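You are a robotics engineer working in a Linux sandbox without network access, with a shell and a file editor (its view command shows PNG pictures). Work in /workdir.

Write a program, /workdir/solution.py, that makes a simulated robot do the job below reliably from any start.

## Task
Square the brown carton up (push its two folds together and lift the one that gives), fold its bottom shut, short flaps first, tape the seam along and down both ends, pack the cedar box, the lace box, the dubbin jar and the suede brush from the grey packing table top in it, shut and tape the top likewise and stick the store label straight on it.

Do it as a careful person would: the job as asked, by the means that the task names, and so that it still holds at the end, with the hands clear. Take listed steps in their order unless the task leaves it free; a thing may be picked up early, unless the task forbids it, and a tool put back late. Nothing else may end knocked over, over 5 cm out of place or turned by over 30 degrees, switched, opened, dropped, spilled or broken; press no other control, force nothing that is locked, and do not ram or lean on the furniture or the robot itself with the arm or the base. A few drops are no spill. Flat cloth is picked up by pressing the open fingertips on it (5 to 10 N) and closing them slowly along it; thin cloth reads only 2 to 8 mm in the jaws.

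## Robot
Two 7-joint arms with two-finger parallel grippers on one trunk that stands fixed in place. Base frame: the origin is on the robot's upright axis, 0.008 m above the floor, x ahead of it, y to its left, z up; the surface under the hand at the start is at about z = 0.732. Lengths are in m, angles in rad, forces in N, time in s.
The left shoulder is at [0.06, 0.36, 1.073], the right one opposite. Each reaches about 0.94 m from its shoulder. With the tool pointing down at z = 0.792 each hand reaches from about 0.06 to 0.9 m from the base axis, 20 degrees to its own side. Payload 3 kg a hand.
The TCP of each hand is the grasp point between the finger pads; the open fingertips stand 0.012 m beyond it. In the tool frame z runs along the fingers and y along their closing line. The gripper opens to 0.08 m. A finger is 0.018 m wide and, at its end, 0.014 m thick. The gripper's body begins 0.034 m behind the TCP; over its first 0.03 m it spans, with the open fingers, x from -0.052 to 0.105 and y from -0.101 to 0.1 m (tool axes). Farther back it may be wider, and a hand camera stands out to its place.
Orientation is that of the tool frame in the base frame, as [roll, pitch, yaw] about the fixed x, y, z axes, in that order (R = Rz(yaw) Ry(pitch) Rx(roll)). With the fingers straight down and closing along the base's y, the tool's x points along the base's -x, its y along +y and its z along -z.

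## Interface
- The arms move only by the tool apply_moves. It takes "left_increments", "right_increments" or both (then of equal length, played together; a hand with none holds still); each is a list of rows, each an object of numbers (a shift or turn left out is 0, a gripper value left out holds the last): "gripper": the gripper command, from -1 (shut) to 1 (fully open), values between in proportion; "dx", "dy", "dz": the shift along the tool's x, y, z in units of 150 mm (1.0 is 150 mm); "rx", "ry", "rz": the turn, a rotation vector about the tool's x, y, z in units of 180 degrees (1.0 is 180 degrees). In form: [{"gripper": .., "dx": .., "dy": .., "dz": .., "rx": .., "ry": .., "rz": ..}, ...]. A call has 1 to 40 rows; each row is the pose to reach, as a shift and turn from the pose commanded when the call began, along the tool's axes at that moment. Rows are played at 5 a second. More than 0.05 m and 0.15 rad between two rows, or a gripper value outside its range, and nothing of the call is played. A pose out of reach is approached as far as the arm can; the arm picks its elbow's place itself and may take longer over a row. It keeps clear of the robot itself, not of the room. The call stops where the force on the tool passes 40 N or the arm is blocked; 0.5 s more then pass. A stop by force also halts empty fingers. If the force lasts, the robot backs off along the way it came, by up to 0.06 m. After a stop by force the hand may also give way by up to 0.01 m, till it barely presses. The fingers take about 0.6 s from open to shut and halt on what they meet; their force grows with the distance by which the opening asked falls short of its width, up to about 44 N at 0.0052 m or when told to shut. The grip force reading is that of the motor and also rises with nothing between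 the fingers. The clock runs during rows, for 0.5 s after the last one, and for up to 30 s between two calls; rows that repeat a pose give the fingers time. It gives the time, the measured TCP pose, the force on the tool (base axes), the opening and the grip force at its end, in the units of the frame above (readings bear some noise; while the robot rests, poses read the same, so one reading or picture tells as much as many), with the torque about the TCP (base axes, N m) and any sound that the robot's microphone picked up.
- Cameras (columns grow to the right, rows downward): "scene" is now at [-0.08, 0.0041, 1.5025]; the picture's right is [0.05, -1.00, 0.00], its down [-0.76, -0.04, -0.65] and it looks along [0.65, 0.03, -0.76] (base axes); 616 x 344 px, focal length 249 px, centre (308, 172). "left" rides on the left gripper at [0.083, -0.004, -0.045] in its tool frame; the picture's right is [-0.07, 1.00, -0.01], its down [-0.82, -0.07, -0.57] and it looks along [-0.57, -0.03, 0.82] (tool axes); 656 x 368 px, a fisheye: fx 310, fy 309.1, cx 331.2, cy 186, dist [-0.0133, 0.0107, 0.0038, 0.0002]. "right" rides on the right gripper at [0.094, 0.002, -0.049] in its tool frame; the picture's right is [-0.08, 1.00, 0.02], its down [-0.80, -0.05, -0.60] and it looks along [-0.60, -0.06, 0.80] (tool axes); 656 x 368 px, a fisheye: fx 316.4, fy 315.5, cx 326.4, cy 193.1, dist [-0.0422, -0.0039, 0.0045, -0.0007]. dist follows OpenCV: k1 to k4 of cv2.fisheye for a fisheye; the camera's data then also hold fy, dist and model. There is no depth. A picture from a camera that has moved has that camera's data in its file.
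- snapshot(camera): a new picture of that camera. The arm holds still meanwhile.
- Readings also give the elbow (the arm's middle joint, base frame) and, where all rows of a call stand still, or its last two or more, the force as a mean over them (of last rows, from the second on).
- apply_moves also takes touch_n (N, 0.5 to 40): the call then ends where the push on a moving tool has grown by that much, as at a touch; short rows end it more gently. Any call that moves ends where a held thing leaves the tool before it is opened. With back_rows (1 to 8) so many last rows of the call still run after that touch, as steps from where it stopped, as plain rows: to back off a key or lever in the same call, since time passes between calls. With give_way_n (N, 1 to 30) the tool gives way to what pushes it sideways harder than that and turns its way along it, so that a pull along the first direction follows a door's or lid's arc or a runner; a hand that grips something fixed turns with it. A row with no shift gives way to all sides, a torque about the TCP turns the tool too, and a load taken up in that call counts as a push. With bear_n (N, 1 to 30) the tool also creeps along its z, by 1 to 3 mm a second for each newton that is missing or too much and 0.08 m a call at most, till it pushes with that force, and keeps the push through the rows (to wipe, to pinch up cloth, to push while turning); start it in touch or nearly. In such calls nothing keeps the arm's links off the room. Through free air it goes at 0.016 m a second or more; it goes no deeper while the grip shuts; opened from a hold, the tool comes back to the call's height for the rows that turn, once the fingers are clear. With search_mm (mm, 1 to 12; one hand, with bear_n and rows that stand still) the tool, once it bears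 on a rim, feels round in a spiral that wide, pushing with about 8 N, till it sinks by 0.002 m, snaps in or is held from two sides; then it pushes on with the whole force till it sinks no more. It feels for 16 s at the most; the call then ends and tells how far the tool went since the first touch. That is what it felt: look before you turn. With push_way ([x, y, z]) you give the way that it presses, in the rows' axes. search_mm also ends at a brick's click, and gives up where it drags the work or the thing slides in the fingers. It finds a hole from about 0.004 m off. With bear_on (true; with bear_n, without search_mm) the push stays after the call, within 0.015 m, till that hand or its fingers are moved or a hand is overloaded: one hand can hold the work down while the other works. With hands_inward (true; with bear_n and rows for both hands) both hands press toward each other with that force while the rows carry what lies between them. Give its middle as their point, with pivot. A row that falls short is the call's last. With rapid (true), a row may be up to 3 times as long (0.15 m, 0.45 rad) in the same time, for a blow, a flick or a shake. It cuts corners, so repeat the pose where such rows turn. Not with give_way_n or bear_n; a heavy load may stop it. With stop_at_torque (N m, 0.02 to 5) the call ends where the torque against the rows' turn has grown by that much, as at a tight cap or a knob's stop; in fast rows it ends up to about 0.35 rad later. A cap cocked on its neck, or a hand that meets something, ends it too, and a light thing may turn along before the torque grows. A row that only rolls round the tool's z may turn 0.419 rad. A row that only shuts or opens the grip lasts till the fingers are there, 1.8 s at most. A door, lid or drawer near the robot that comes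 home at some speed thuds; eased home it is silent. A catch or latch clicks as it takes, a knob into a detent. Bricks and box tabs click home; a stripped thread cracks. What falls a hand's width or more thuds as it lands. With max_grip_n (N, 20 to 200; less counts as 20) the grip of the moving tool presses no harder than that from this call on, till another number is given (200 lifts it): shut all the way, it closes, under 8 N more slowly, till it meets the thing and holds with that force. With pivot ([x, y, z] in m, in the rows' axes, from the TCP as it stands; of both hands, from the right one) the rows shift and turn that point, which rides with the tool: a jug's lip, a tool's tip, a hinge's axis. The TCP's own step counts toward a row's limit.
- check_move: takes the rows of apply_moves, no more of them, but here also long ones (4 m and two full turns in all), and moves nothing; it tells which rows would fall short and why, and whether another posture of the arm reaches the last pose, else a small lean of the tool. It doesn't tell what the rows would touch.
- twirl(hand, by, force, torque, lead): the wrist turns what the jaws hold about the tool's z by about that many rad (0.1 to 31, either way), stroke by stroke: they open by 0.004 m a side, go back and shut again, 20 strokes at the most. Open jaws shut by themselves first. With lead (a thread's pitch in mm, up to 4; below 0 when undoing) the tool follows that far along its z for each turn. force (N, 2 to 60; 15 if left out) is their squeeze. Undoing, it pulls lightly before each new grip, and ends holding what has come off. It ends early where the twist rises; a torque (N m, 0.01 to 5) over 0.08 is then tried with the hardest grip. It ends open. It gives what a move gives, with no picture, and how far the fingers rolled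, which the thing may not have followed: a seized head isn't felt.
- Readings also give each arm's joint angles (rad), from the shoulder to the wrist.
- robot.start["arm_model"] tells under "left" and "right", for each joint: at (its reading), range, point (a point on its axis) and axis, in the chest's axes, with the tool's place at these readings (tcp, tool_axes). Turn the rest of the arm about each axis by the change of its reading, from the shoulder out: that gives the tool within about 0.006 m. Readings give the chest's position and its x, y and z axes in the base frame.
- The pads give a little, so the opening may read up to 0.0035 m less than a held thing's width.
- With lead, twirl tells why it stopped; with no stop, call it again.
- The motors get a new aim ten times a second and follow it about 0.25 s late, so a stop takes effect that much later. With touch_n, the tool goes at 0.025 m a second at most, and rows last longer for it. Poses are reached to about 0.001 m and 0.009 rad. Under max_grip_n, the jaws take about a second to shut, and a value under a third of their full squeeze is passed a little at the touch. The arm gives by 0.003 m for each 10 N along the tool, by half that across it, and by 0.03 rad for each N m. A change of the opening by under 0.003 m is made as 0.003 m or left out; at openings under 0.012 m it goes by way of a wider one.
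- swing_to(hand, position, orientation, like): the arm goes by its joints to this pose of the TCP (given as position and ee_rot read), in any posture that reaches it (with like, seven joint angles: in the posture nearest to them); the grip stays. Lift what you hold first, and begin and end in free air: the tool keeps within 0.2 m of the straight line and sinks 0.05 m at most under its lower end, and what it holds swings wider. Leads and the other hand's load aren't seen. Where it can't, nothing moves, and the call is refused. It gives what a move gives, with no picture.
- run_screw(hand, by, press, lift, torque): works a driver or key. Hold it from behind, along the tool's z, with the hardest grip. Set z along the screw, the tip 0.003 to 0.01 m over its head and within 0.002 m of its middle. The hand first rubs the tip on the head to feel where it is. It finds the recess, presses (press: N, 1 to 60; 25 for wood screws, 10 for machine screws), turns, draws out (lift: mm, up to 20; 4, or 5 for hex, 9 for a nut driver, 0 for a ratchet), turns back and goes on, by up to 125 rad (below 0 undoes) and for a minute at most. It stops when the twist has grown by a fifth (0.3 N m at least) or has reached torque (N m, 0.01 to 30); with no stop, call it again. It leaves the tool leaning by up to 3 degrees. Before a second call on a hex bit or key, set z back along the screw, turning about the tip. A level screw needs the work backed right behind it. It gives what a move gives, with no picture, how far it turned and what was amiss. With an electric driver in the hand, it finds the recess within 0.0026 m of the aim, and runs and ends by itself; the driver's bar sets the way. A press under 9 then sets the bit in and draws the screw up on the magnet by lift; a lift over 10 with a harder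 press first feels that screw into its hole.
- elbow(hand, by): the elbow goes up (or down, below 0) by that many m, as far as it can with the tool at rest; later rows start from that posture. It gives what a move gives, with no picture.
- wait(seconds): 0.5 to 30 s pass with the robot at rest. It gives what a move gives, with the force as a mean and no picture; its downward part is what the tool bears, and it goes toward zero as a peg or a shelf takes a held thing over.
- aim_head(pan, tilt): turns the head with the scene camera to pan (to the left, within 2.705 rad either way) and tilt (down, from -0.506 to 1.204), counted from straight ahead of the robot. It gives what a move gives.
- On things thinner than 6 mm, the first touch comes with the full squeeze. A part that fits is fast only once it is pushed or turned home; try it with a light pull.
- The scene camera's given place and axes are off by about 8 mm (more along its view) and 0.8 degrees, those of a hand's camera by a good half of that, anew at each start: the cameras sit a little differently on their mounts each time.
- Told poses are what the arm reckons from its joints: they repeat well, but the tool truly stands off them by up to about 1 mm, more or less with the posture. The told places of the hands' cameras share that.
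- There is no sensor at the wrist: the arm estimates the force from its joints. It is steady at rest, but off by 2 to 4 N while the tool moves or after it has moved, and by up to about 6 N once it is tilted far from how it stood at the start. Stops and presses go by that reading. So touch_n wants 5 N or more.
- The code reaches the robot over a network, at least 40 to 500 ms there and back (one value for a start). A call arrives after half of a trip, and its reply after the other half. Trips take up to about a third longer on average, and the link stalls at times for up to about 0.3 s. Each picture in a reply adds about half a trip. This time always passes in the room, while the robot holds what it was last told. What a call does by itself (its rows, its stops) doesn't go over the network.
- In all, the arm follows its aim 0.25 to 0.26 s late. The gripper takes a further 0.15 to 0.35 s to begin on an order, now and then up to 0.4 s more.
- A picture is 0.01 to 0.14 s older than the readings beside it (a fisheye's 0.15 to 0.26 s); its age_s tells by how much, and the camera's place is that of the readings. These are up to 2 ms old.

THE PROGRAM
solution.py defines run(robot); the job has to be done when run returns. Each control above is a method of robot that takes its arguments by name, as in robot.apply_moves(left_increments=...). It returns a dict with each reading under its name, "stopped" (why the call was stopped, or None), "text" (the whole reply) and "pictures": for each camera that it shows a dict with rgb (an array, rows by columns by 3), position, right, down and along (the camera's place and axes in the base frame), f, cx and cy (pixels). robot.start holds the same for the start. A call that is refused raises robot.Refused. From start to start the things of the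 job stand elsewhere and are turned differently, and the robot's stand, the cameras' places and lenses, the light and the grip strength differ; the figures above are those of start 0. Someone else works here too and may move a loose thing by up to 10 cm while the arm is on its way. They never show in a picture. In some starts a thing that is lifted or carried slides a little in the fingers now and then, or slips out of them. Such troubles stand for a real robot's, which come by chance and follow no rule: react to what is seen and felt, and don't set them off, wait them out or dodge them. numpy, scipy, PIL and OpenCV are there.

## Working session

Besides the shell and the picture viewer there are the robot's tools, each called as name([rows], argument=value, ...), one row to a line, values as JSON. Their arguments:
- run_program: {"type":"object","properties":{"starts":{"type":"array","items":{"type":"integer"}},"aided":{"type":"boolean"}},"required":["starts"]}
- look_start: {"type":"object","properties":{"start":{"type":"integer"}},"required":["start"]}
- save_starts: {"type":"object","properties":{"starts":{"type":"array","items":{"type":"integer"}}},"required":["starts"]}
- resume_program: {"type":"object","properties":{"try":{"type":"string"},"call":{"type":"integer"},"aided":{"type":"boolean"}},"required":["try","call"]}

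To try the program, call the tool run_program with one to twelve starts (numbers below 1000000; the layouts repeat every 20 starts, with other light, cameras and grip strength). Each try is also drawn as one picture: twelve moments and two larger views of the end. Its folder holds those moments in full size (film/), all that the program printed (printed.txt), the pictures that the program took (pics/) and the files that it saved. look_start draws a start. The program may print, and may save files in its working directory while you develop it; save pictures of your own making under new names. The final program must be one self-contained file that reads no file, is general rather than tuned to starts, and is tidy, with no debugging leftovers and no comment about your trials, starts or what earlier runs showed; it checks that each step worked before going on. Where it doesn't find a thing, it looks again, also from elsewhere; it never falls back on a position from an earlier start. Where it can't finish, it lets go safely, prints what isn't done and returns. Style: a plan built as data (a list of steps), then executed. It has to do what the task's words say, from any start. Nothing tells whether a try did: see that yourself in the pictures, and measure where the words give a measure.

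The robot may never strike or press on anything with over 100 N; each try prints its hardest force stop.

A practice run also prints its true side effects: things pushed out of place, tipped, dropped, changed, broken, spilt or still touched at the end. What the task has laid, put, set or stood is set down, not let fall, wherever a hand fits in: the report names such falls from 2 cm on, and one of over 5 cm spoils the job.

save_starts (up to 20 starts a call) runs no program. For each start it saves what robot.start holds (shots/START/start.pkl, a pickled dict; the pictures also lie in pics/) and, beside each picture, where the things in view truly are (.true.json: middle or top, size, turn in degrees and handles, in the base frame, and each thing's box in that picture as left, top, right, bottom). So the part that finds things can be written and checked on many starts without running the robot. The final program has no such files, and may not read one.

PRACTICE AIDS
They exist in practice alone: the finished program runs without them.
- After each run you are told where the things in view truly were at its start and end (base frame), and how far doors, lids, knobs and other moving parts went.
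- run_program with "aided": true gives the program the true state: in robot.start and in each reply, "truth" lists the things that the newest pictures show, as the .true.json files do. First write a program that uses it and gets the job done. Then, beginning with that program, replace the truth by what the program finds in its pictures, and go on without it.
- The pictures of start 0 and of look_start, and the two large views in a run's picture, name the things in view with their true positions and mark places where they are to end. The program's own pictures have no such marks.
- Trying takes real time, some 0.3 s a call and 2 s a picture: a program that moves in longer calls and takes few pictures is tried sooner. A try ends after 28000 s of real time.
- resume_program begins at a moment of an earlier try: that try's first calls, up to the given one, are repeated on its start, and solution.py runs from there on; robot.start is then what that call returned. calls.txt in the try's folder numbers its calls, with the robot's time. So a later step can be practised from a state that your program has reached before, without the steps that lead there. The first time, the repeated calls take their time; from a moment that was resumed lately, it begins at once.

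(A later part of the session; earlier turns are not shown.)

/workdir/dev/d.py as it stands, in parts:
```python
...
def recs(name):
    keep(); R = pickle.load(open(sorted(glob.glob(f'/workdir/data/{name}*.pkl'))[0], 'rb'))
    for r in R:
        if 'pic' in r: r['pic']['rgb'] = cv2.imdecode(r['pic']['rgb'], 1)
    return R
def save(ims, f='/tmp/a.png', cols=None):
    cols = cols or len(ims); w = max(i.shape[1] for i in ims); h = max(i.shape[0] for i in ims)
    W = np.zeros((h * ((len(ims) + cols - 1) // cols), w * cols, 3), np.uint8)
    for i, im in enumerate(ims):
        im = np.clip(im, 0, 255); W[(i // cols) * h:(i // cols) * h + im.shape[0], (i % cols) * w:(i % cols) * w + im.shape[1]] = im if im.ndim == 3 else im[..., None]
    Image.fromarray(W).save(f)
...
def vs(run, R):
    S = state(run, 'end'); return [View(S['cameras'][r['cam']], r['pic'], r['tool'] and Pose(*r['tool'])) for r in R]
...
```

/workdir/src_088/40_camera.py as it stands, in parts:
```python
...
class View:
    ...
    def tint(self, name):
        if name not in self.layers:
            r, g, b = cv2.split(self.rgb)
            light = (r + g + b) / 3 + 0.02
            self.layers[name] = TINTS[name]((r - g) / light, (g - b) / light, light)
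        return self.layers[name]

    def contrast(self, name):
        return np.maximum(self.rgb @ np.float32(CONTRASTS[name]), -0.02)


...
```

```bash
cd /workdir && grep -h '^LABEL' runs/09[46]_start*/log.txt | cut -c1-150 | head -70; ls runs/096_start129 runs/096_start129/pics | head -20
```

```text
LABEL 0.49005764722824097 0.7866666666666666 [-0.001 -0.006  0.   ] -1.3327031935992846 true [ 0.    -0.007 -0.001] -1.5614840477938685 [0.862, 0.873]
LABEL 0.5976181626319885 0.8133333333333334 [ 0.    -0.     0.001] -0.3823709535356059 true [ 0.002 -0.001  0.   ] -0.5614840477938685 [0.862, 0.873]
LABEL 0.7562215924263 1.0 [-0.005 -0.003 -0.001] 0.5138799863081482 true [-0.005 -0.003 -0.001] 0.4385159522061315 [0.836, 0.837]
LABEL 0.4756404757499695 0.8175675675675675 [-0.001 -0.003  0.   ] -0.4160888379152361 true [ 0.001 -0.006 -0.   ] -0.8373640209689484 [0.861, 0.872]
LABEL 0.4172568619251251 0.7986111111111112 [-0.  0. -0.] -0.43972867227456813 true [ 0.001 -0.002 -0.   ] -0.8373640209689484 [0.861, 0.872]
LABEL 0.5960143208503723 1.0 [-0.004 -0.003 -0.002] 2.1005258168053356 true [-0.004 -0.006 -0.   ] 2.1626359790310516 [0.836, 0.837]
LABEL 0.5355247259140015 0.8012820512820513 [-0.001 -0.004  0.001] -1.0938102742998372 true [ 0.001 -0.004 -0.   ] -1.4760747111758405 [0.876, 0.888]
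LABEL 0.658972978591919 0.80625 [-0.    -0.     0.002] -0.1587352720327595 true [ 0.002 -0.    -0.   ] -0.47607471117584055 [0.876, 0.887]
LABEL 0.8211418986320496 1.0 [-0.004 -0.002  0.001] 0.17510647399212154 true [-0.004 -0.002 -0.001] 0.5239252888241595 [0.85, 0.851]
LABEL 0.5049682259559631 0.7933333333333333 [-0.004 -0.005  0.002] -0.9111943608296134 true [ 0.    -0.005 -0.001] -0.9995413855592687 [0.876, 0.887]
LABEL 0.5683293342590332 0.7866666666666666 [ 0.    -0.     0.002] 0.07722317083955366 true [ 0.003  0.001 -0.001] 0.0004586144407312531 [0.876, 0.887
LABEL 0.7937512397766113 1.0 [-0.005 -0.002 -0.001] 0.009139737945925042 true [-0.004 -0.001 -0.002] 0.0004586144407312531 [0.849, 0.85]
LABEL 0.5305326581001282 0.80625 [-0.001 -0.004  0.001] -0.88212770846062 true [ 0.002 -0.004  0.001] -0.9507487061220274 [0.875, 0.885]
LABEL 0.6623019576072693 0.8012820512820513 [-0.     0.     0.001] -0.2724379965526875 true [ 0.003 -0.     0.001] 0.04925129387797256 [0.875, 0.886]
LABEL 0.7550267577171326 1.0 [-0.005 -0.003 -0.   ] 0.8870996654049983 true [-0.003 -0.003 -0.   ] 1.0492512938779726 [0.848, 0.849]
LABEL 0.5289351344108582 0.7733333333333333 [-0.002 -0.006 -0.001] -0.563572173919944 true [ 0.001 -0.006  0.   ] -0.49758938517430806 [0.866, 0.877]
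LABEL 0.5149635076522827 0.7777777777777778 [-0.001 -0.    -0.   ] -0.0004210595804625683 true [ 0.002 -0.     0.   ] 0.5024106148256919 [0.866, 0.877
LABEL 0.6521016359329224 1.0 [-0.005 -0.003 -0.002] 1.2037848554393458 true [-0.003 -0.003 -0.001] 1.502410614825692 [0.84, 0.841]
LABEL 0.5117446780204773 0.8181818181818182 [-0.001 -0.007 -0.002] -1.595930083506573 true [ 0.    -0.008 -0.001] -1.2174874112380394 [0.865, 0.876]
LABEL 0.6463451981544495 0.8066666666666666 [ 0.     0.001 -0.001] 0.5606002123801153 true [ 0.002  0.    -0.001] 0.7825125887619606 [0.865, 0.876]
LABEL 0.8104340434074402 1.0 [-0.003 -0.004 -0.   ] 1.340596548384403 true [-0.003 -0.005 -0.001] 1.7825125887619606 [0.841, 0.842]
LABEL 0.48480871319770813 0.7866666666666666 [-0.001 -0.003 -0.002] -1.1130248516248678 true [ 0.    -0.005 -0.001] -0.6309779060283631 [0.868, 0.879]
LABEL 0.49263012409210205 0.8194444444444444 [-0.    -0.    -0.001] -0.10329158166238805 true [ 0.    -0.001 -0.001] -0.6309779060283631 [0.868, 0.879
LABEL 0.669498860836029 1.0 [-0.003 -0.003 -0.002] 0.980926853335677 true [-0.004 -0.005 -0.001] 1.3690220939716369 [0.843, 0.844]
LABEL 0.27121493220329285 0.7727272727272727 [-0.    -0.006  0.003] -0.7610419855825024 true [-0.    -0.005 -0.   ] -1.0850471314499828 [0.864, 0.875]
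LABEL 0.2741509974002838 0.8116883116883117 [ 0.002 -0.005  0.003] -0.5751435879323128 true [ 0.002 -0.003 -0.   ] -1.0394080430697272 [0.864, 0.875]
LABEL 0.2588207423686981 0.29850746268656714 [-0.004 -0.032  0.004] -25.911302539911443 true [ 0.001 -0.004 -0.   ] -0.14054751091720163 [0.864, 0.875
LABEL 0.2679724097251892 0.3046875 [ 0.001 -0.032 -0.003] -28.60949093110049 true [ 0.001 -0.003 -0.   ] -0.1351011144734855 [0.863, 0.874]
LABEL 0.26531511545181274 0.28440366972477066 [ 0.005 -0.03  -0.008] -34.694309639430244 true [ 0.001 -0.003 -0.   ] -0.19227568976151588 [0.863, 0.87
LABEL 0.24584469199180603 0.2706766917293233 [-0.002 -0.031  0.001] -27.231766158078855 true [-0.    -0.002 -0.   ] -0.21297728635522617 [0.863, 0.874
LABEL 0.4009885787963867 0.7467532467532467 [ 0.002 -0.005 -0.003] -1.4054210182465816 true [ 0.003 -0.004 -0.002] -1.4345623400076875 [0.869, 0.88]
LABEL 0.5726388692855835 0.7777777777777778 [-0.     0.    -0.003] 0.0021389632606405584 true [ 0.001 -0.    -0.002] 0.5654376599923125 [0.869, 0.88]
LABEL 0.7347010374069214 1.0 [-0.004 -0.003 -0.001] 0.9347369466865834 true [-0.004 -0.003 -0.001] 1.5654376599923125 [0.845, 0.846]
LABEL 0.4798104465007782 0.8133333333333334 [ 0.001 -0.004  0.001] -1.2366967517558125 true [ 0.001 -0.005 -0.001] -0.8408777720075022 [0.875, 0.886]
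LABEL 0.594855546951294 0.84 [-0.    -0.     0.002] 0.16436357261636214 true [ 0.    -0.001  0.   ] 0.15912222799249776 [0.875, 0.886]
LABEL 0.8064820766448975 1.0 [-0.004 -0.002 -0.001] 0.8707908884585915 true [-0.005 -0.002 -0.002] 1.1591222279924978 [0.849, 0.85]
LABEL 0.509538471698761 0.8263888888888888 [ 0.001 -0.004  0.   ] 2.610819783244044 true [ 0.002 -0.004 -0.   ] 2.3076400869089184 [0.873, 0.883]
LABEL 0.6321879625320435 0.8333333333333334 [ 0.001 -0.001 -0.   ] 0.3986739349745694 true [ 0.001 -0.    -0.   ] 0.3076400869089184 [0.873, 0.883]
LABEL 0.7918404936790466 1.0 [-0.006  0.    -0.002] -1.4925111570290772 true [-0.006  0.001 -0.001] -1.6923599130910816 [0.846, 0.847]
LABEL 0.5013566017150879 0.7792207792207793 [-0.002 -0.005 -0.002] -1.4056043925208683 true [-0.001 -0.006 -0.002] -0.9581204267009298 [0.874, 0.885]
LABEL 0.5674341320991516 0.7866666666666666 [-0.    -0.001 -0.001] -0.2875845972267701 true [ 0.001 -0.001 -0.002] 0.041879573299070216 [0.874, 0.885]
LABEL 0.7722586989402771 1.0 [-0.004 -0.002 -0.001] 0.6187461675193062 true [-0.004 -0.003 -0.001] 1.0418795732990702 [0.849, 0.85]
LABEL 0.5540273785591125 0.8116883116883117 [-0.002 -0.005 -0.002] -1.1743249931252497 true [-0.    -0.005 -0.002] -0.8050233157051991 [0.866, 0.877]
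LABEL 0.6637380719184875 0.8116883116883117 [ 0.     0.001 -0.002] -0.18303503833786516 true [ 0.001  0.002 -0.001] 0.19497668429480086 [0.866, 0.877]
LABEL 0.7905063629150391 1.0 [-0.004 -0.002 -0.002] -0.5305164193126459 true [-0.004 -0.002 -0.001] -0.8050233157051991 [0.841, 0.842]
LABEL 0.4281410872936249 0.7987012987012987 [-0.001 -0.006 -0.001] -0.8695880603012753 true [ 0.    -0.005 -0.002] -0.6180959191246131 [0.869, 0.88]
LABEL 0.4655288755893707 0.8 [ 0.001  0.    -0.002] -0.4498095009902725 true [ 0.002  0.    -0.001] -0.6180959191246131 [0.869, 0.88]
LABEL 0.6885552406311035 1.0 [-0.004 -0.003 -0.001] 0.2476233867235269 true [-0.004 -0.002 -0.001] 0.38190408087538685 [0.845, 0.846]
LABEL 0.5109645128250122 0.7866666666666666 [-0.    -0.004 -0.002] -1.0556070042118737 true [ 0.    -0.005 -0.001] -1.290671370997842 [0.877, 0.888]
LABEL 0.6087295413017273 0.7916666666666666 [-0.    -0.    -0.002] -0.2610268883959632 true [ 0.001 -0.    -0.001] -0.2906713709978419 [0.877, 0.888]
LABEL 0.7483980655670166 1.0 [-0.005 -0.003 -0.002] 0.6059653146016268 true [-0.005 -0.003 -0.001] 0.7093286290021581 [0.853, 0.854]
LABEL 0.531296968460083 0.8181818181818182 [ 0.    -0.006  0.   ] -1.194179004627559 true [ 0.002 -0.005 -0.   ] -1.0564840858845628 [0.87, 0.881]
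LABEL 0.6012586951255798 0.8012820512820513 [0.    0.001 0.   ] -0.1371361887372491 true [ 0.002  0.001 -0.   ] -0.056484085884562774 [0.87, 0.881]
LABEL 0.7392889261245728 1.0 [-0.005 -0.001 -0.001] -1.0842725350855777 true [-0.004  0.    -0.   ] -1.0564840858845628 [0.844, 0.845]
LABEL 0.5141950845718384 0.8043478260869565 [-0.002 -0.001  0.001] 2.8106283521138593 true [-0.001 -0.001  0.001] 2.2341710118797664 [0.863, 0.874]
LABEL 0.48073938488960266 0.7753623188405797 [ 0.001 -0.     0.001] -0.24037224356007947 true [ 0.002 -0.    -0.   ] 0.2341710118797664 [0.863, 0.874]
LABEL 0.7128034830093384 1.0 [-0.002  0.001 -0.001] -0.4356755522664386 true [-0.001  0.    -0.001] -0.7658289881202336 [0.836, 0.837]
LABEL 0.7369635701179504 1.0 [-0.003  0.    -0.001] -0.3927385696072534 true [-0.001  0.    -0.001] 0.2341710118797664 [0.836, 0.837]
runs/096_start129:
calls.txt
film
film.png
log.txt
pics
printed.txt
solution.py
states.pkl

runs/096_start129/pics:
000_left.json
000_left.png
000_right.json
000_right.png
000_scene.json
000_scene.png
002_left.json
002_left.png
003_right.json
```

```bash
cd /workdir && cat dev/sh.py; ls runs/096_start129/pics | tail -24 | grep png; ls runs/096_start130/pics | tail -8 | grep png; cat src/40_camera.py
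```

```text
"""sh.py run cols cam slice [x0 x1 y0 y1] : recorded pictures"""
exec(open('/workdir/dev/d.py').read())
a=sys.argv[1:]; R=[r for r in recs(a[0]) if r['cam'][0] in a[2]]; R=eval(f'R[{a[3]}]') if ':' in a[3] else [r for r in R if r['call'] in eval(f'[{a[3]}]')]
x0,x1,y0,y1=map(int,a[4:8]) if len(a)>4 else (0,999,0,999); print([r['call'] for r in R])
save([r['pic']['rgb'][y0:y1,x0:x1] for r in R],cols=int(a[1]))
602_scene.png
607_left.png
608_left.png
609_right.png
610_scene.png
618_left.png
619_right.png
620_scene.png
624_left.png
625_left.png
626_right.png
627_scene.png
475_right.png
484_left.png
487_left.png
504_left.png
# ---------------------------------------------------------------- seeing

# How much a pixel is of a tint, from u = (r - g) / mean, w = (g - b) / mean and its light against the table's.
TINTS = {
    'grey': lambda u, w, light: ramp(np.hypot(u, w), 0.11, 0.04) * ramp(light, 0.35, 0.5),
    'tan': lambda u, w, light: ramp(w, 0.09, 0.22) * ramp(u, -0.06, 0.02) * ramp(u - w, 0.4, 0.2),
    'wood': lambda u, w, light: ramp(w, 0.06, 0.14) * ramp(u, -0.06, 0) * ramp(u - w, 0.3, 0.1) * ramp(light, 0.5, 0.8),
    'orange': lambda u, w, light: ramp(u + w, 0.75, 0.95) * ramp(w, 0.2, 0.35),
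    'red': lambda u, w, light: ramp(u - w, 0.06, 0.3) * ramp(u, 0.05, 0.15),
    'scarlet': lambda u, w, light: ramp(u - w, 0.4, 0.7) * ramp(u, 0.4, 0.6),
    'blue': lambda u, w, light: ramp(-u - w, 0.08, 0.3) * ramp(w, 0.05, 0),
    'green': lambda u, w, light: ramp(w - u, 0.1, 0.35) * ramp(u, 0.02, -0.04) * ramp(w, 0, 0.08),
    'dark': lambda u, w, light: ramp(light, 0.85, 0.5) * ramp(np.hypot(u, w), 0.6, 0.35),
}
# Mixes of r, g and b in which a tint stands out against the table, shadows or not.
CONTRASTS = {'tan': (0.4, 0.6, -1), 'red': (1, -1.5, 0.5), 'scarlet': (0.5, -1, 0.5), 'blue': (-0.7, -0.3, 1),
             'green': (-1, 1.5, -0.5), 'white': (0.15, 0.15, 0.15), 'paper': (-0.1, 0, 0.4)}


def commonest(hues):
    near = np.linalg.norm(hues[:, None] - hues, axis=2) < 0.025
    return np.median(hues[near[near.sum(1).argmax()]], axis=0)


class Camera:
    """What is learnt about a camera: its mounting error as a shift and a turn (rad), and the hue it gives to grey."""

    def __init__(self, doubt):
        self.doubt, self.error, self.hue = np.repeat(doubt, 3), np.zeros(6), None


class View:
    """One picture, with the pose of the hand that carried the camera."""

    def __init__(self, camera, picture, tool=None):
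        self.camera, self.tool, self.layers = camera, tool, {}
        self.told_position = np.array(picture['position'], float)
        self.told_axes = np.array([picture['right'], picture['down'], picture['along']], float)
        self.focal = np.array([picture['f'], picture.get('fy', picture['f'])], float)
        self.centre = np.array([picture['cx'], picture['cy']], float)
        self.fisheye = np.r_[1, picture['dist']][::-1] if picture.get('model') == 'fisheye' else None
        self.rgb = cv2.GaussianBlur(np.asarray(picture['rgb'], np.float32), (0, 0), 0.6) + 1
        hues, light = self.rgb / self.rgb.mean(2, keepdims=True), self.rgb.mean(2)
        if camera.hue is None:
            pixels = self.pixels(patch(0.3, 1.0, TABLE_HEIGHT, e=0.6, count=(15, 40)))
            column, row = pixels[self.shows(pixels)].astype(int).T
            camera.hue = commonest(np.vstack([np.ones(3), *(hue for hue in hues[row, column] if np.ptp(hue) < 0.3)]))
        grey = (np.abs(hues - camera.hue).max(2) < 0.04) & (light > 50)
        self.rgb /= camera.hue * np.median(np.append(light[grey], 150))

    @property
    def position(self):
        return self.told_position + self.camera.error[:3] @ self.told_axes

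    @property
    def axes(self):
        return cv2.Rodrigues(self.camera.error[3:])[0] @ self.told_axes

    def pixels(self, points):
        q = (np.asarray(points, float) - self.position) @ self.axes.T
        if self.fisheye is None:
            return q[..., :2] / np.maximum(q[..., 2:], 0.01) * self.focal + self.centre
        off_axis = np.arctan2(np.hypot(q[..., 0], q[..., 1]), q[..., 2])[..., None]
        radius = off_axis * np.polyval(self.fisheye, np.minimum(off_axis, 1.2) ** 2)
        return unit(q[..., :2]) * radius * self.focal + self.centre

    def shows(self, pixels, margin=1):
        inside = ((pixels > margin) & (pixels < np.array(self.rgb.shape[1::-1]) - 1 - margin)).all(-1)
        if self.fisheye is None:
            return inside
        return inside & (np.linalg.norm(pixels - self.centre, axis=-1) < 0.46 * self.rgb.shape[1] - margin)

    def tint(self, name):
        if name not in self.layers:
            r, g, b = cv2.split(self.rgb)
            light = (r + g + b) / 3 + 0.02
            self.layers[name] = TINTS[name]((r - g) / light, (g - b) / light, light)
        return self.layers[name]

    def contrast(self, name):
        return np.maximum(self.rgb @ np.float32(CONTRASTS[name]), -0.02)


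def sample(image, pixels):
    return ndimage.map_coordinates(image, [pixels[..., 1], pixels[..., 0]], order=1, mode='nearest')


def tint_at(views, tint, points):
    """How much of that tint the views see at these points; nearer views count for more."""
    total, weights = 0, 1e-9
    for view in views:
        pixels = view.pixels(points)
        sight = view.position - points
        weight = view.shows(pixels) * np.abs(sight[..., 2]) / np.linalg.norm(sight, axis=-1) ** 3
        total, weights = total + weight * sample(view.tint(tint), pixels), weights + weight
    return total / weights


def search(views, marks, around, reach, turns, cell, allowed=None):
    """The place within reach (e, s) of another that best shows the marks (tint, weight, points), and its score."""
    pad = int(max(np.linalg.norm(points[:, :2], axis=1).max() for _, _, points in marks) / cell) + 1
    e, s = (np.arange(-int(r / cell) - pad, int(r / cell) + pad + 1) * cell for r in reach)
    maps = {key: tint_at(views, key[0], around.world(lattice(e, s, key[1]))).astype(np.float32)
            for key in {(tint, points[0, 2]) for tint, _, points in marks}}
    rows, columns = len(e) - 2 * pad, len(s) - 2 * pad
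    barred = 0 if allowed is None else np.where(allowed(around.world(lattice(e[pad:-pad], s[pad:-pad]))), 0, 10)
    best = (None, -np.inf)
    for turn in turns:
        score = np.zeros((rows, columns), np.float32)
        for tint, weight, points in marks:
            for i, j, _ in np.rint(points @ rot(Z, turn).T / cell).astype(int) + pad:
                score += weight / len(points) * maps[tint, points[0, 2]][i:i + rows, j:j + columns]
        score = cv2.GaussianBlur(score, (0, 0), 0.6) - barred
        i, j = np.unravel_index(score.argmax(), score.shape)
        if score[i, j] > best[1]:
            best = (around.shifted(e[i + pad], s[j + pad], turn=turn), float(score[i, j]))
    return best


def outline(view, solids, points, tangents):
    """Which edge points lie on the solids' outline in that view, and the outward normals in the picture."""
    eye = view.position
    pixel = unit(np.cross(tangents, points - eye)) * np.linalg.norm(points - eye, axis=1)[:, None] / view.focal[0]
    covered = np.isfinite(first_hit(solids, eye, points + np.reshape([-2.5, -0.2, 0.2, 2.5], (4, 1, 1)) * pixel))
    outward = (covered[0] & ~covered[2] & ~covered[3]) * 1.0 - (covered[3] & ~covered[1] & ~covered[0])
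    pixels = view.pixels(points)
    chosen = np.flatnonzero((outward != 0) & view.shows(pixels, 4))
    if view.tool is not None:
        chosen = chosen[first_hit([view.tool.world(finger) for finger in fingers(view.tool.width, 0.003)], eye, points[chosen]) > 1]
    return chosen, unit(view.pixels(points + outward[:, None] * pixel) - pixels)[chosen]


def nearest_edges(image, pixels, normals, span):
    """How many pixels outward of each point the image falls off most sharply, and whether it does at all."""
    offsets = np.arange(-round(span) - 1.5, round(span) + 1.6, 0.5)
    lines = pixels[:, None] + offsets[:, None] * normals[:, None]
    profile = sum(sample(image, lines + shift * (normals[:, None, ::-1] * [1, -1])) for shift in (-1.2, 0, 1.2)) / 3
    fall, offsets = profile[:, :-4] - profile[:, 4:], offsets[2:-2]
    peaks = (fall[:, 1:-1] >= fall[:, :-2]) & (fall[:, 1:-1] > fall[:, 2:])
    best = (peaks * fall[:, 1:-1] * np.exp(-0.5 * (offsets[1:-1] / span) ** 2)).argmax(1) + 1
    before, peak, after = (fall[np.arange(len(best)), best + k] for k in (-1, 0, 1))
    shift = np.clip((after - before) / np.maximum(2 * peak - before - after, 1e-6), -1, 1) / 4
    return offsets[best] + shift, peak > max(0.025, 0.25 * np.percentile(peak, 75))


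Fit = namedtuple('Fit', 'values agreement')


def fit_outline(views, shape, guess, doubt, tint, spans=(0.02, 0.012, 0.006, 0.003, 0.002), loose=()):
    """Tune the values of shape(values), a list of solids, till their outline lies on the edges in the views.

    doubt tells how far each guess may be off. The errors of the loose cameras are tuned too.
    """
    doubts = np.concatenate([doubt, *(camera.doubt for camera in loose)])
    prior = np.r_[guess, np.zeros(6 * len(loose))]
    state = np.concatenate([guess, *(camera.error for camera in loose)])

    def corners_at(state):
        for camera, error in zip(loose, state[len(guess):].reshape(-1, 6)):
            camera.error = error
        return corners_of(shape(state[:len(guess)]))

    a, b, share = edge_samples(shape(guess), np.ptp(corners_at(state), axis=0).max() / 30)
    agreement = 0.0
    for span in spans:
        corners, solids, matches = corners_at(state), shape(state[:len(guess)]), []
        points = corners[a] + share * (corners[b] - corners[a])
        for view in views:
            chosen, normals = outline(view, solids, points, corners[b] - corners[a])
            if len(chosen) > 3:
                scale = view.focal[0] / np.linalg.norm(points.mean(0) - view.position)
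                pixels = view.pixels(points[chosen])
                offsets, found = nearest_edges(view.contrast(tint), pixels, normals, max(2.0, span * scale))
                matches.append((view, chosen, normals, pixels + offsets[:, None] * normals, found, max(0.6, span * scale / 4)))
        if not matches:
            break

        def misses(state):
            corners = corners_at(state)
            points = corners[a] + share * (corners[b] - corners[a])
            return np.concatenate([((view.pixels(points[chosen]) - targets) * normals).sum(1)
                                   for view, chosen, normals, targets, _, _ in matches])

        miss, found = misses(state), np.concatenate([m[4] for m in matches])
        leeway = np.concatenate([np.full(len(m[1]), m[5]) for m in matches])
        slopes = np.column_stack([(misses(state + 0.01 * nudge) - miss) / 0.01 for nudge in np.diag(doubts)])
        change = np.zeros(len(state))
        for widening in (4, 3, 2, 1.5, 1, 1):
            weights = found / (1 + ((miss + slopes @ change) / (widening * leeway)) ** 2) ** 2
            change = -np.linalg.solve(slopes.T @ (weights[:, None] * slopes) + np.eye(len(state)),
                                      slopes.T @ (weights * miss) + (state - prior) / doubts)
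        state = state + change * doubts
        agreement = float(np.mean(found & (np.abs(misses(state)) < 1.5)))
    return Fit(state[:len(guess)], agreement)
```

```bash
cd /workdir && grep -B3 '^LABEL' runs/096_start129/log.txt | cut -c1-60 | head -30; ls runs/096_start129/pics | grep png | awk -F_ '$1>470' | tr '\n' ' '; cat dev/d.py
```

```text
  #496 t1049 L1955 l [0.553 0.289 1.064] F[-1 -1  1] w80.0 r
  #497 t1053 L1957 l [0.553 0.289 1.064] F[ 0 -1  1] w80.0 r
  #498 t1056 L1927 l* [0.515 0.021 1.01 ] F[1 0 0] w80.0 r [
LABEL 0.27121493220329285 0.7727272727272727 [-0.    -0.006 
--
  #513 t1083 L1955 l [0.553 0.289 1.063] F[ 0 -1  1] w80.0 r
  #514 t1087 L1957 l [0.553 0.289 1.063] F[ 0 -1  0] w80.0 r
  #515 t1090 L1927 l* [0.516 0.021 1.009] F[1 1 2] w80.0 r [
LABEL 0.2741509974002838 0.8116883116883117 [ 0.002 -0.005  
--
  #531 t1119 L1955 l [0.553 0.289 1.064] F[-1  0  2] w80.0 r
  #532 t1122 L1957 l [0.554 0.289 1.064] F[0 0 1] w80.0 r* [
  #533 t1126 L1927 l* [0.515 0.021 1.009] F[0 0 1] w80.0 r [
LABEL 0.2588207423686981 0.29850746268656714 [-0.004 -0.032 
--
  #548 t1154 L1955 l [0.553 0.289 1.063] F[0 0 1] w80.0 r* [
  #549 t1158 L1957 l [0.553 0.289 1.063] F[0 0 0] w80.0 r* [
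  #550 t1161 L1927 l* [0.515 0.021 1.009] F[1 0 0] w80.0 r [
LABEL 0.2679724097251892 0.3046875 [ 0.001 -0.032 -0.003] -2
--
  #566 t1193 L1955 l [0.553 0.289 1.063] F[-1 -1  1] w80.0 r
  #567 t1196 L1957 l [0.553 0.289 1.063] F[-1 -1  2] w80.0 r
  #568 t1199 L1927 l* [0.515 0.02  1.009] F[0 1 1] w80.0 r [
LABEL 0.26531511545181274 0.28440366972477066 [ 0.005 -0.03 
--
  #583 t1227 L1955 l [0.553 0.289 1.063] F[0 0 0] w80.0 r* [
  #584 t1230 L1957 l [0.553 0.289 1.063] F[0 0 0] w80.0 r* [
  #585 t1233 L1927 l* [0.515 0.021 1.009] F[1 1 1] w80.0 r [
LABEL 0.24584469199180603 0.2706766917293233 [-0.002 -0.031 
473_right.png 474_scene.png 503_right.png 504_scene.png 513_left.png 514_right.png 515_scene.png 518_left.png 519_right.png 521_left.png 522_right.png 523_scene.png 528_right.png 537_left.png 538_left.png 539_right.png 540_scene.png 548_left.png 549_right.png 550_scene.png 554_left.png 555_left.png 556_right.png 557_scene.png 565_left.png 566_right.png 567_scene.png 572_left.png 573_left.png 574_right.png 575_scene.png 583_left.png 584_right.png 585_scene.png 589_left.png 590_left.png 591_right.png 592_scene.png 600_left.png 601_right.png 602_scene.png 607_left.png 608_left.png 609_right.png 610_scene.png 618_left.png 619_right.png 620_scene.png 624_left.png 625_left.png 626_right.png 627_scene.png """offline access to src + recordings"""
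import glob, pickle, sys, os, shutil
from PIL import Image
exec(''.join(open(f).read() for f in sorted(glob.glob('/workdir/src/[0-7]*.py'))))
np.set_printoptions(precision=4, suppress=True, linewidth=200)
def keep():
    for f in glob.glob('/workdir/runs/*/rec.pkl'):
        shutil.move(f, '/workdir/data/' + f.split('/')[-2] + '.pkl')
def recs(name):
    keep(); R = pickle.load(open(sorted(glob.glob(f'/workdir/data/{name}*.pkl'))[0], 'rb'))
    for r in R:
        if 'pic' in r: r['pic']['rgb'] = cv2.imdecode(r['pic']['rgb'], 1)
    return R
def save(ims, f='/tmp/a.png', cols=None):
    cols = cols or len(ims); w = max(i.shape[1] for i in ims); h = max(i.shape[0] for i in ims)
    W = np.zeros((h * ((len(ims) + cols - 1) // cols), w * cols, 3), np.uint8)
    for i, im in enumerate(ims):
        im = np.clip(im, 0, 255); W[(i // cols) * h:(i // cols) * h + im.shape[0], (i % cols) * w:(i % cols) * w + im.shape[1]] = im if im.ndim == 3 else im[..., None]
    Image.fromarray(W).save(f)
import json
def shot(k):
    S = pickle.load(open(f'/workdir/shots/{k}/start.pkl', 'rb')); T = {}
    for c in ('right', 'left', 'scene'):
        d = json.load(open(f'/workdir/shots/{k}/pics/000_{c}.true.json'))
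        for x in (d if isinstance(d, list) else d.get('things', d)): T[x['name']] = x
    return [dict(tag='park', cam=c, pic=S['pictures'][c], truth=T, tool=None if c == 'scene' else (np.array(S[c + '_position']), Rotation.from_euler('xyz', S[c + '_ee_rot']).as_matrix(), 0.08)) for c in ('left', 'right', 'scene')]
def views(R):
    E = {c: Camera(np.array([.003, .005]) * (1 + (c == 'scene'))) for c in ('left', 'right', 'scene')}
    V = [View(E[r['cam']], r['pic'], r['tool'] and Pose(*r['tool'])) for r in R]
    for v, r in zip(V, R): v.name = r['cam']; v.raw = r['pic']['rgb'].astype(np.float32)
    return V
def alltruth(R): return {k: v for r in R for k, v in r['truth'].items()}
def true_flat(T):
    zt = T['red tape gun']['foot_top_z'][0]
    l, k = np.array(T['brown carton left wall']['centre']), np.array(T['brown carton back wall']['centre']); u = unit((k - l) * [1, 1, 0]); c = l + 0.11 * u; c[2] = zt
    return Place(c, heading(u))
def draw(v, solids, screens=(), im=None, sc=2, col=(0,255,255)):
    if im is None: im=cv2.resize(v.raw,None,fx=sc,fy=sc,interpolation=cv2.INTER_CUBIC).clip(0,255).astype(np.uint8)
    a,b,sh=edge_samples(solids,0.006); C=np.vstack([s.reshape(-1,3) for s in solids]); P=C[a]+sh*(C[b]-C[a]); ch,n=outline(v,solids,P,C[b]-C[a])
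    for p in (v.pixels(P[ch])+.5)*sc-.5: cv2.circle(im,tuple(int(round(x)) for x in p),1,col,-1)
    return im
def load(k, run='068'):
    R = recs(f'0??_start{k}'); V = views(R); o, yaw, E = pickle.load(open('/workdir/data/cal.pkl', 'rb'))[k]; T = alltruth(R)
    for v in V[:3]: v.camera.error = E[v.name]
    return R, V, T
def ortho(v, P):
    px = v.pixels(P).astype(np.float32); return cv2.remap(v.raw, px[..., 0], px[..., 1], cv2.INTER_CUBIC).clip(0, 255)
def tplace(x, turn=0): return Place([*x['centre'][:2], x['foot_top_z'][0]], x['yaw'] + turn)
def grid(im, n):
    im = im.copy(); im[::n] = im[::n] * 0.6 + [0, 100, 100]; im[:, ::n] = im[:, ::n] * 0.6 + [0, 100, 100]; return im
def state(run, step):
    src = open('/workdir/dev/ov.py').read(); exec(src[src.index('def dec(x)'):src.index('_init, _run')], globals())
    return dec(pickle.load(open(glob.glob(f'/workdir/runs/{run}*/states.pkl')[0], 'rb'))[step][1])
def vs(run, R):
    S = state(run, 'end'); return [View(S['cameras'][r['cam']], r['pic'], r['tool'] and Pose(*r['tool'])) for r in R]
def log(*a): print(*a)
```

```bash
cd /workdir && cat > dev/lb.py <<'E'
exec(open('/workdir/dev/d.py').read())
ims=[]
for run,calls in (('096_start129',(499,534)),('096_start130',None)):
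    R=[r for r in recs(run) if r['cam']=='left']
    R=[r for r in R if r['call'] in calls] if calls else R[-3:-2]
    for r,v in zip(R,vs(run,R)):
        print(r['call'], v.camera.hue)
        ims+=[r['pic']['rgb'][40:300,150:520], v.tint('grey')[40:300,150:520]*255, v.contrast('paper')[40:300,150:520]*500]
save(ims,cols=3)
E
python3 dev/lb.py
```

```text
499 [0.9685 1.0493 0.9821]
534 [0.9685 1.0493 0.9821]
447 [0.9985 0.9662 1.0353]
```

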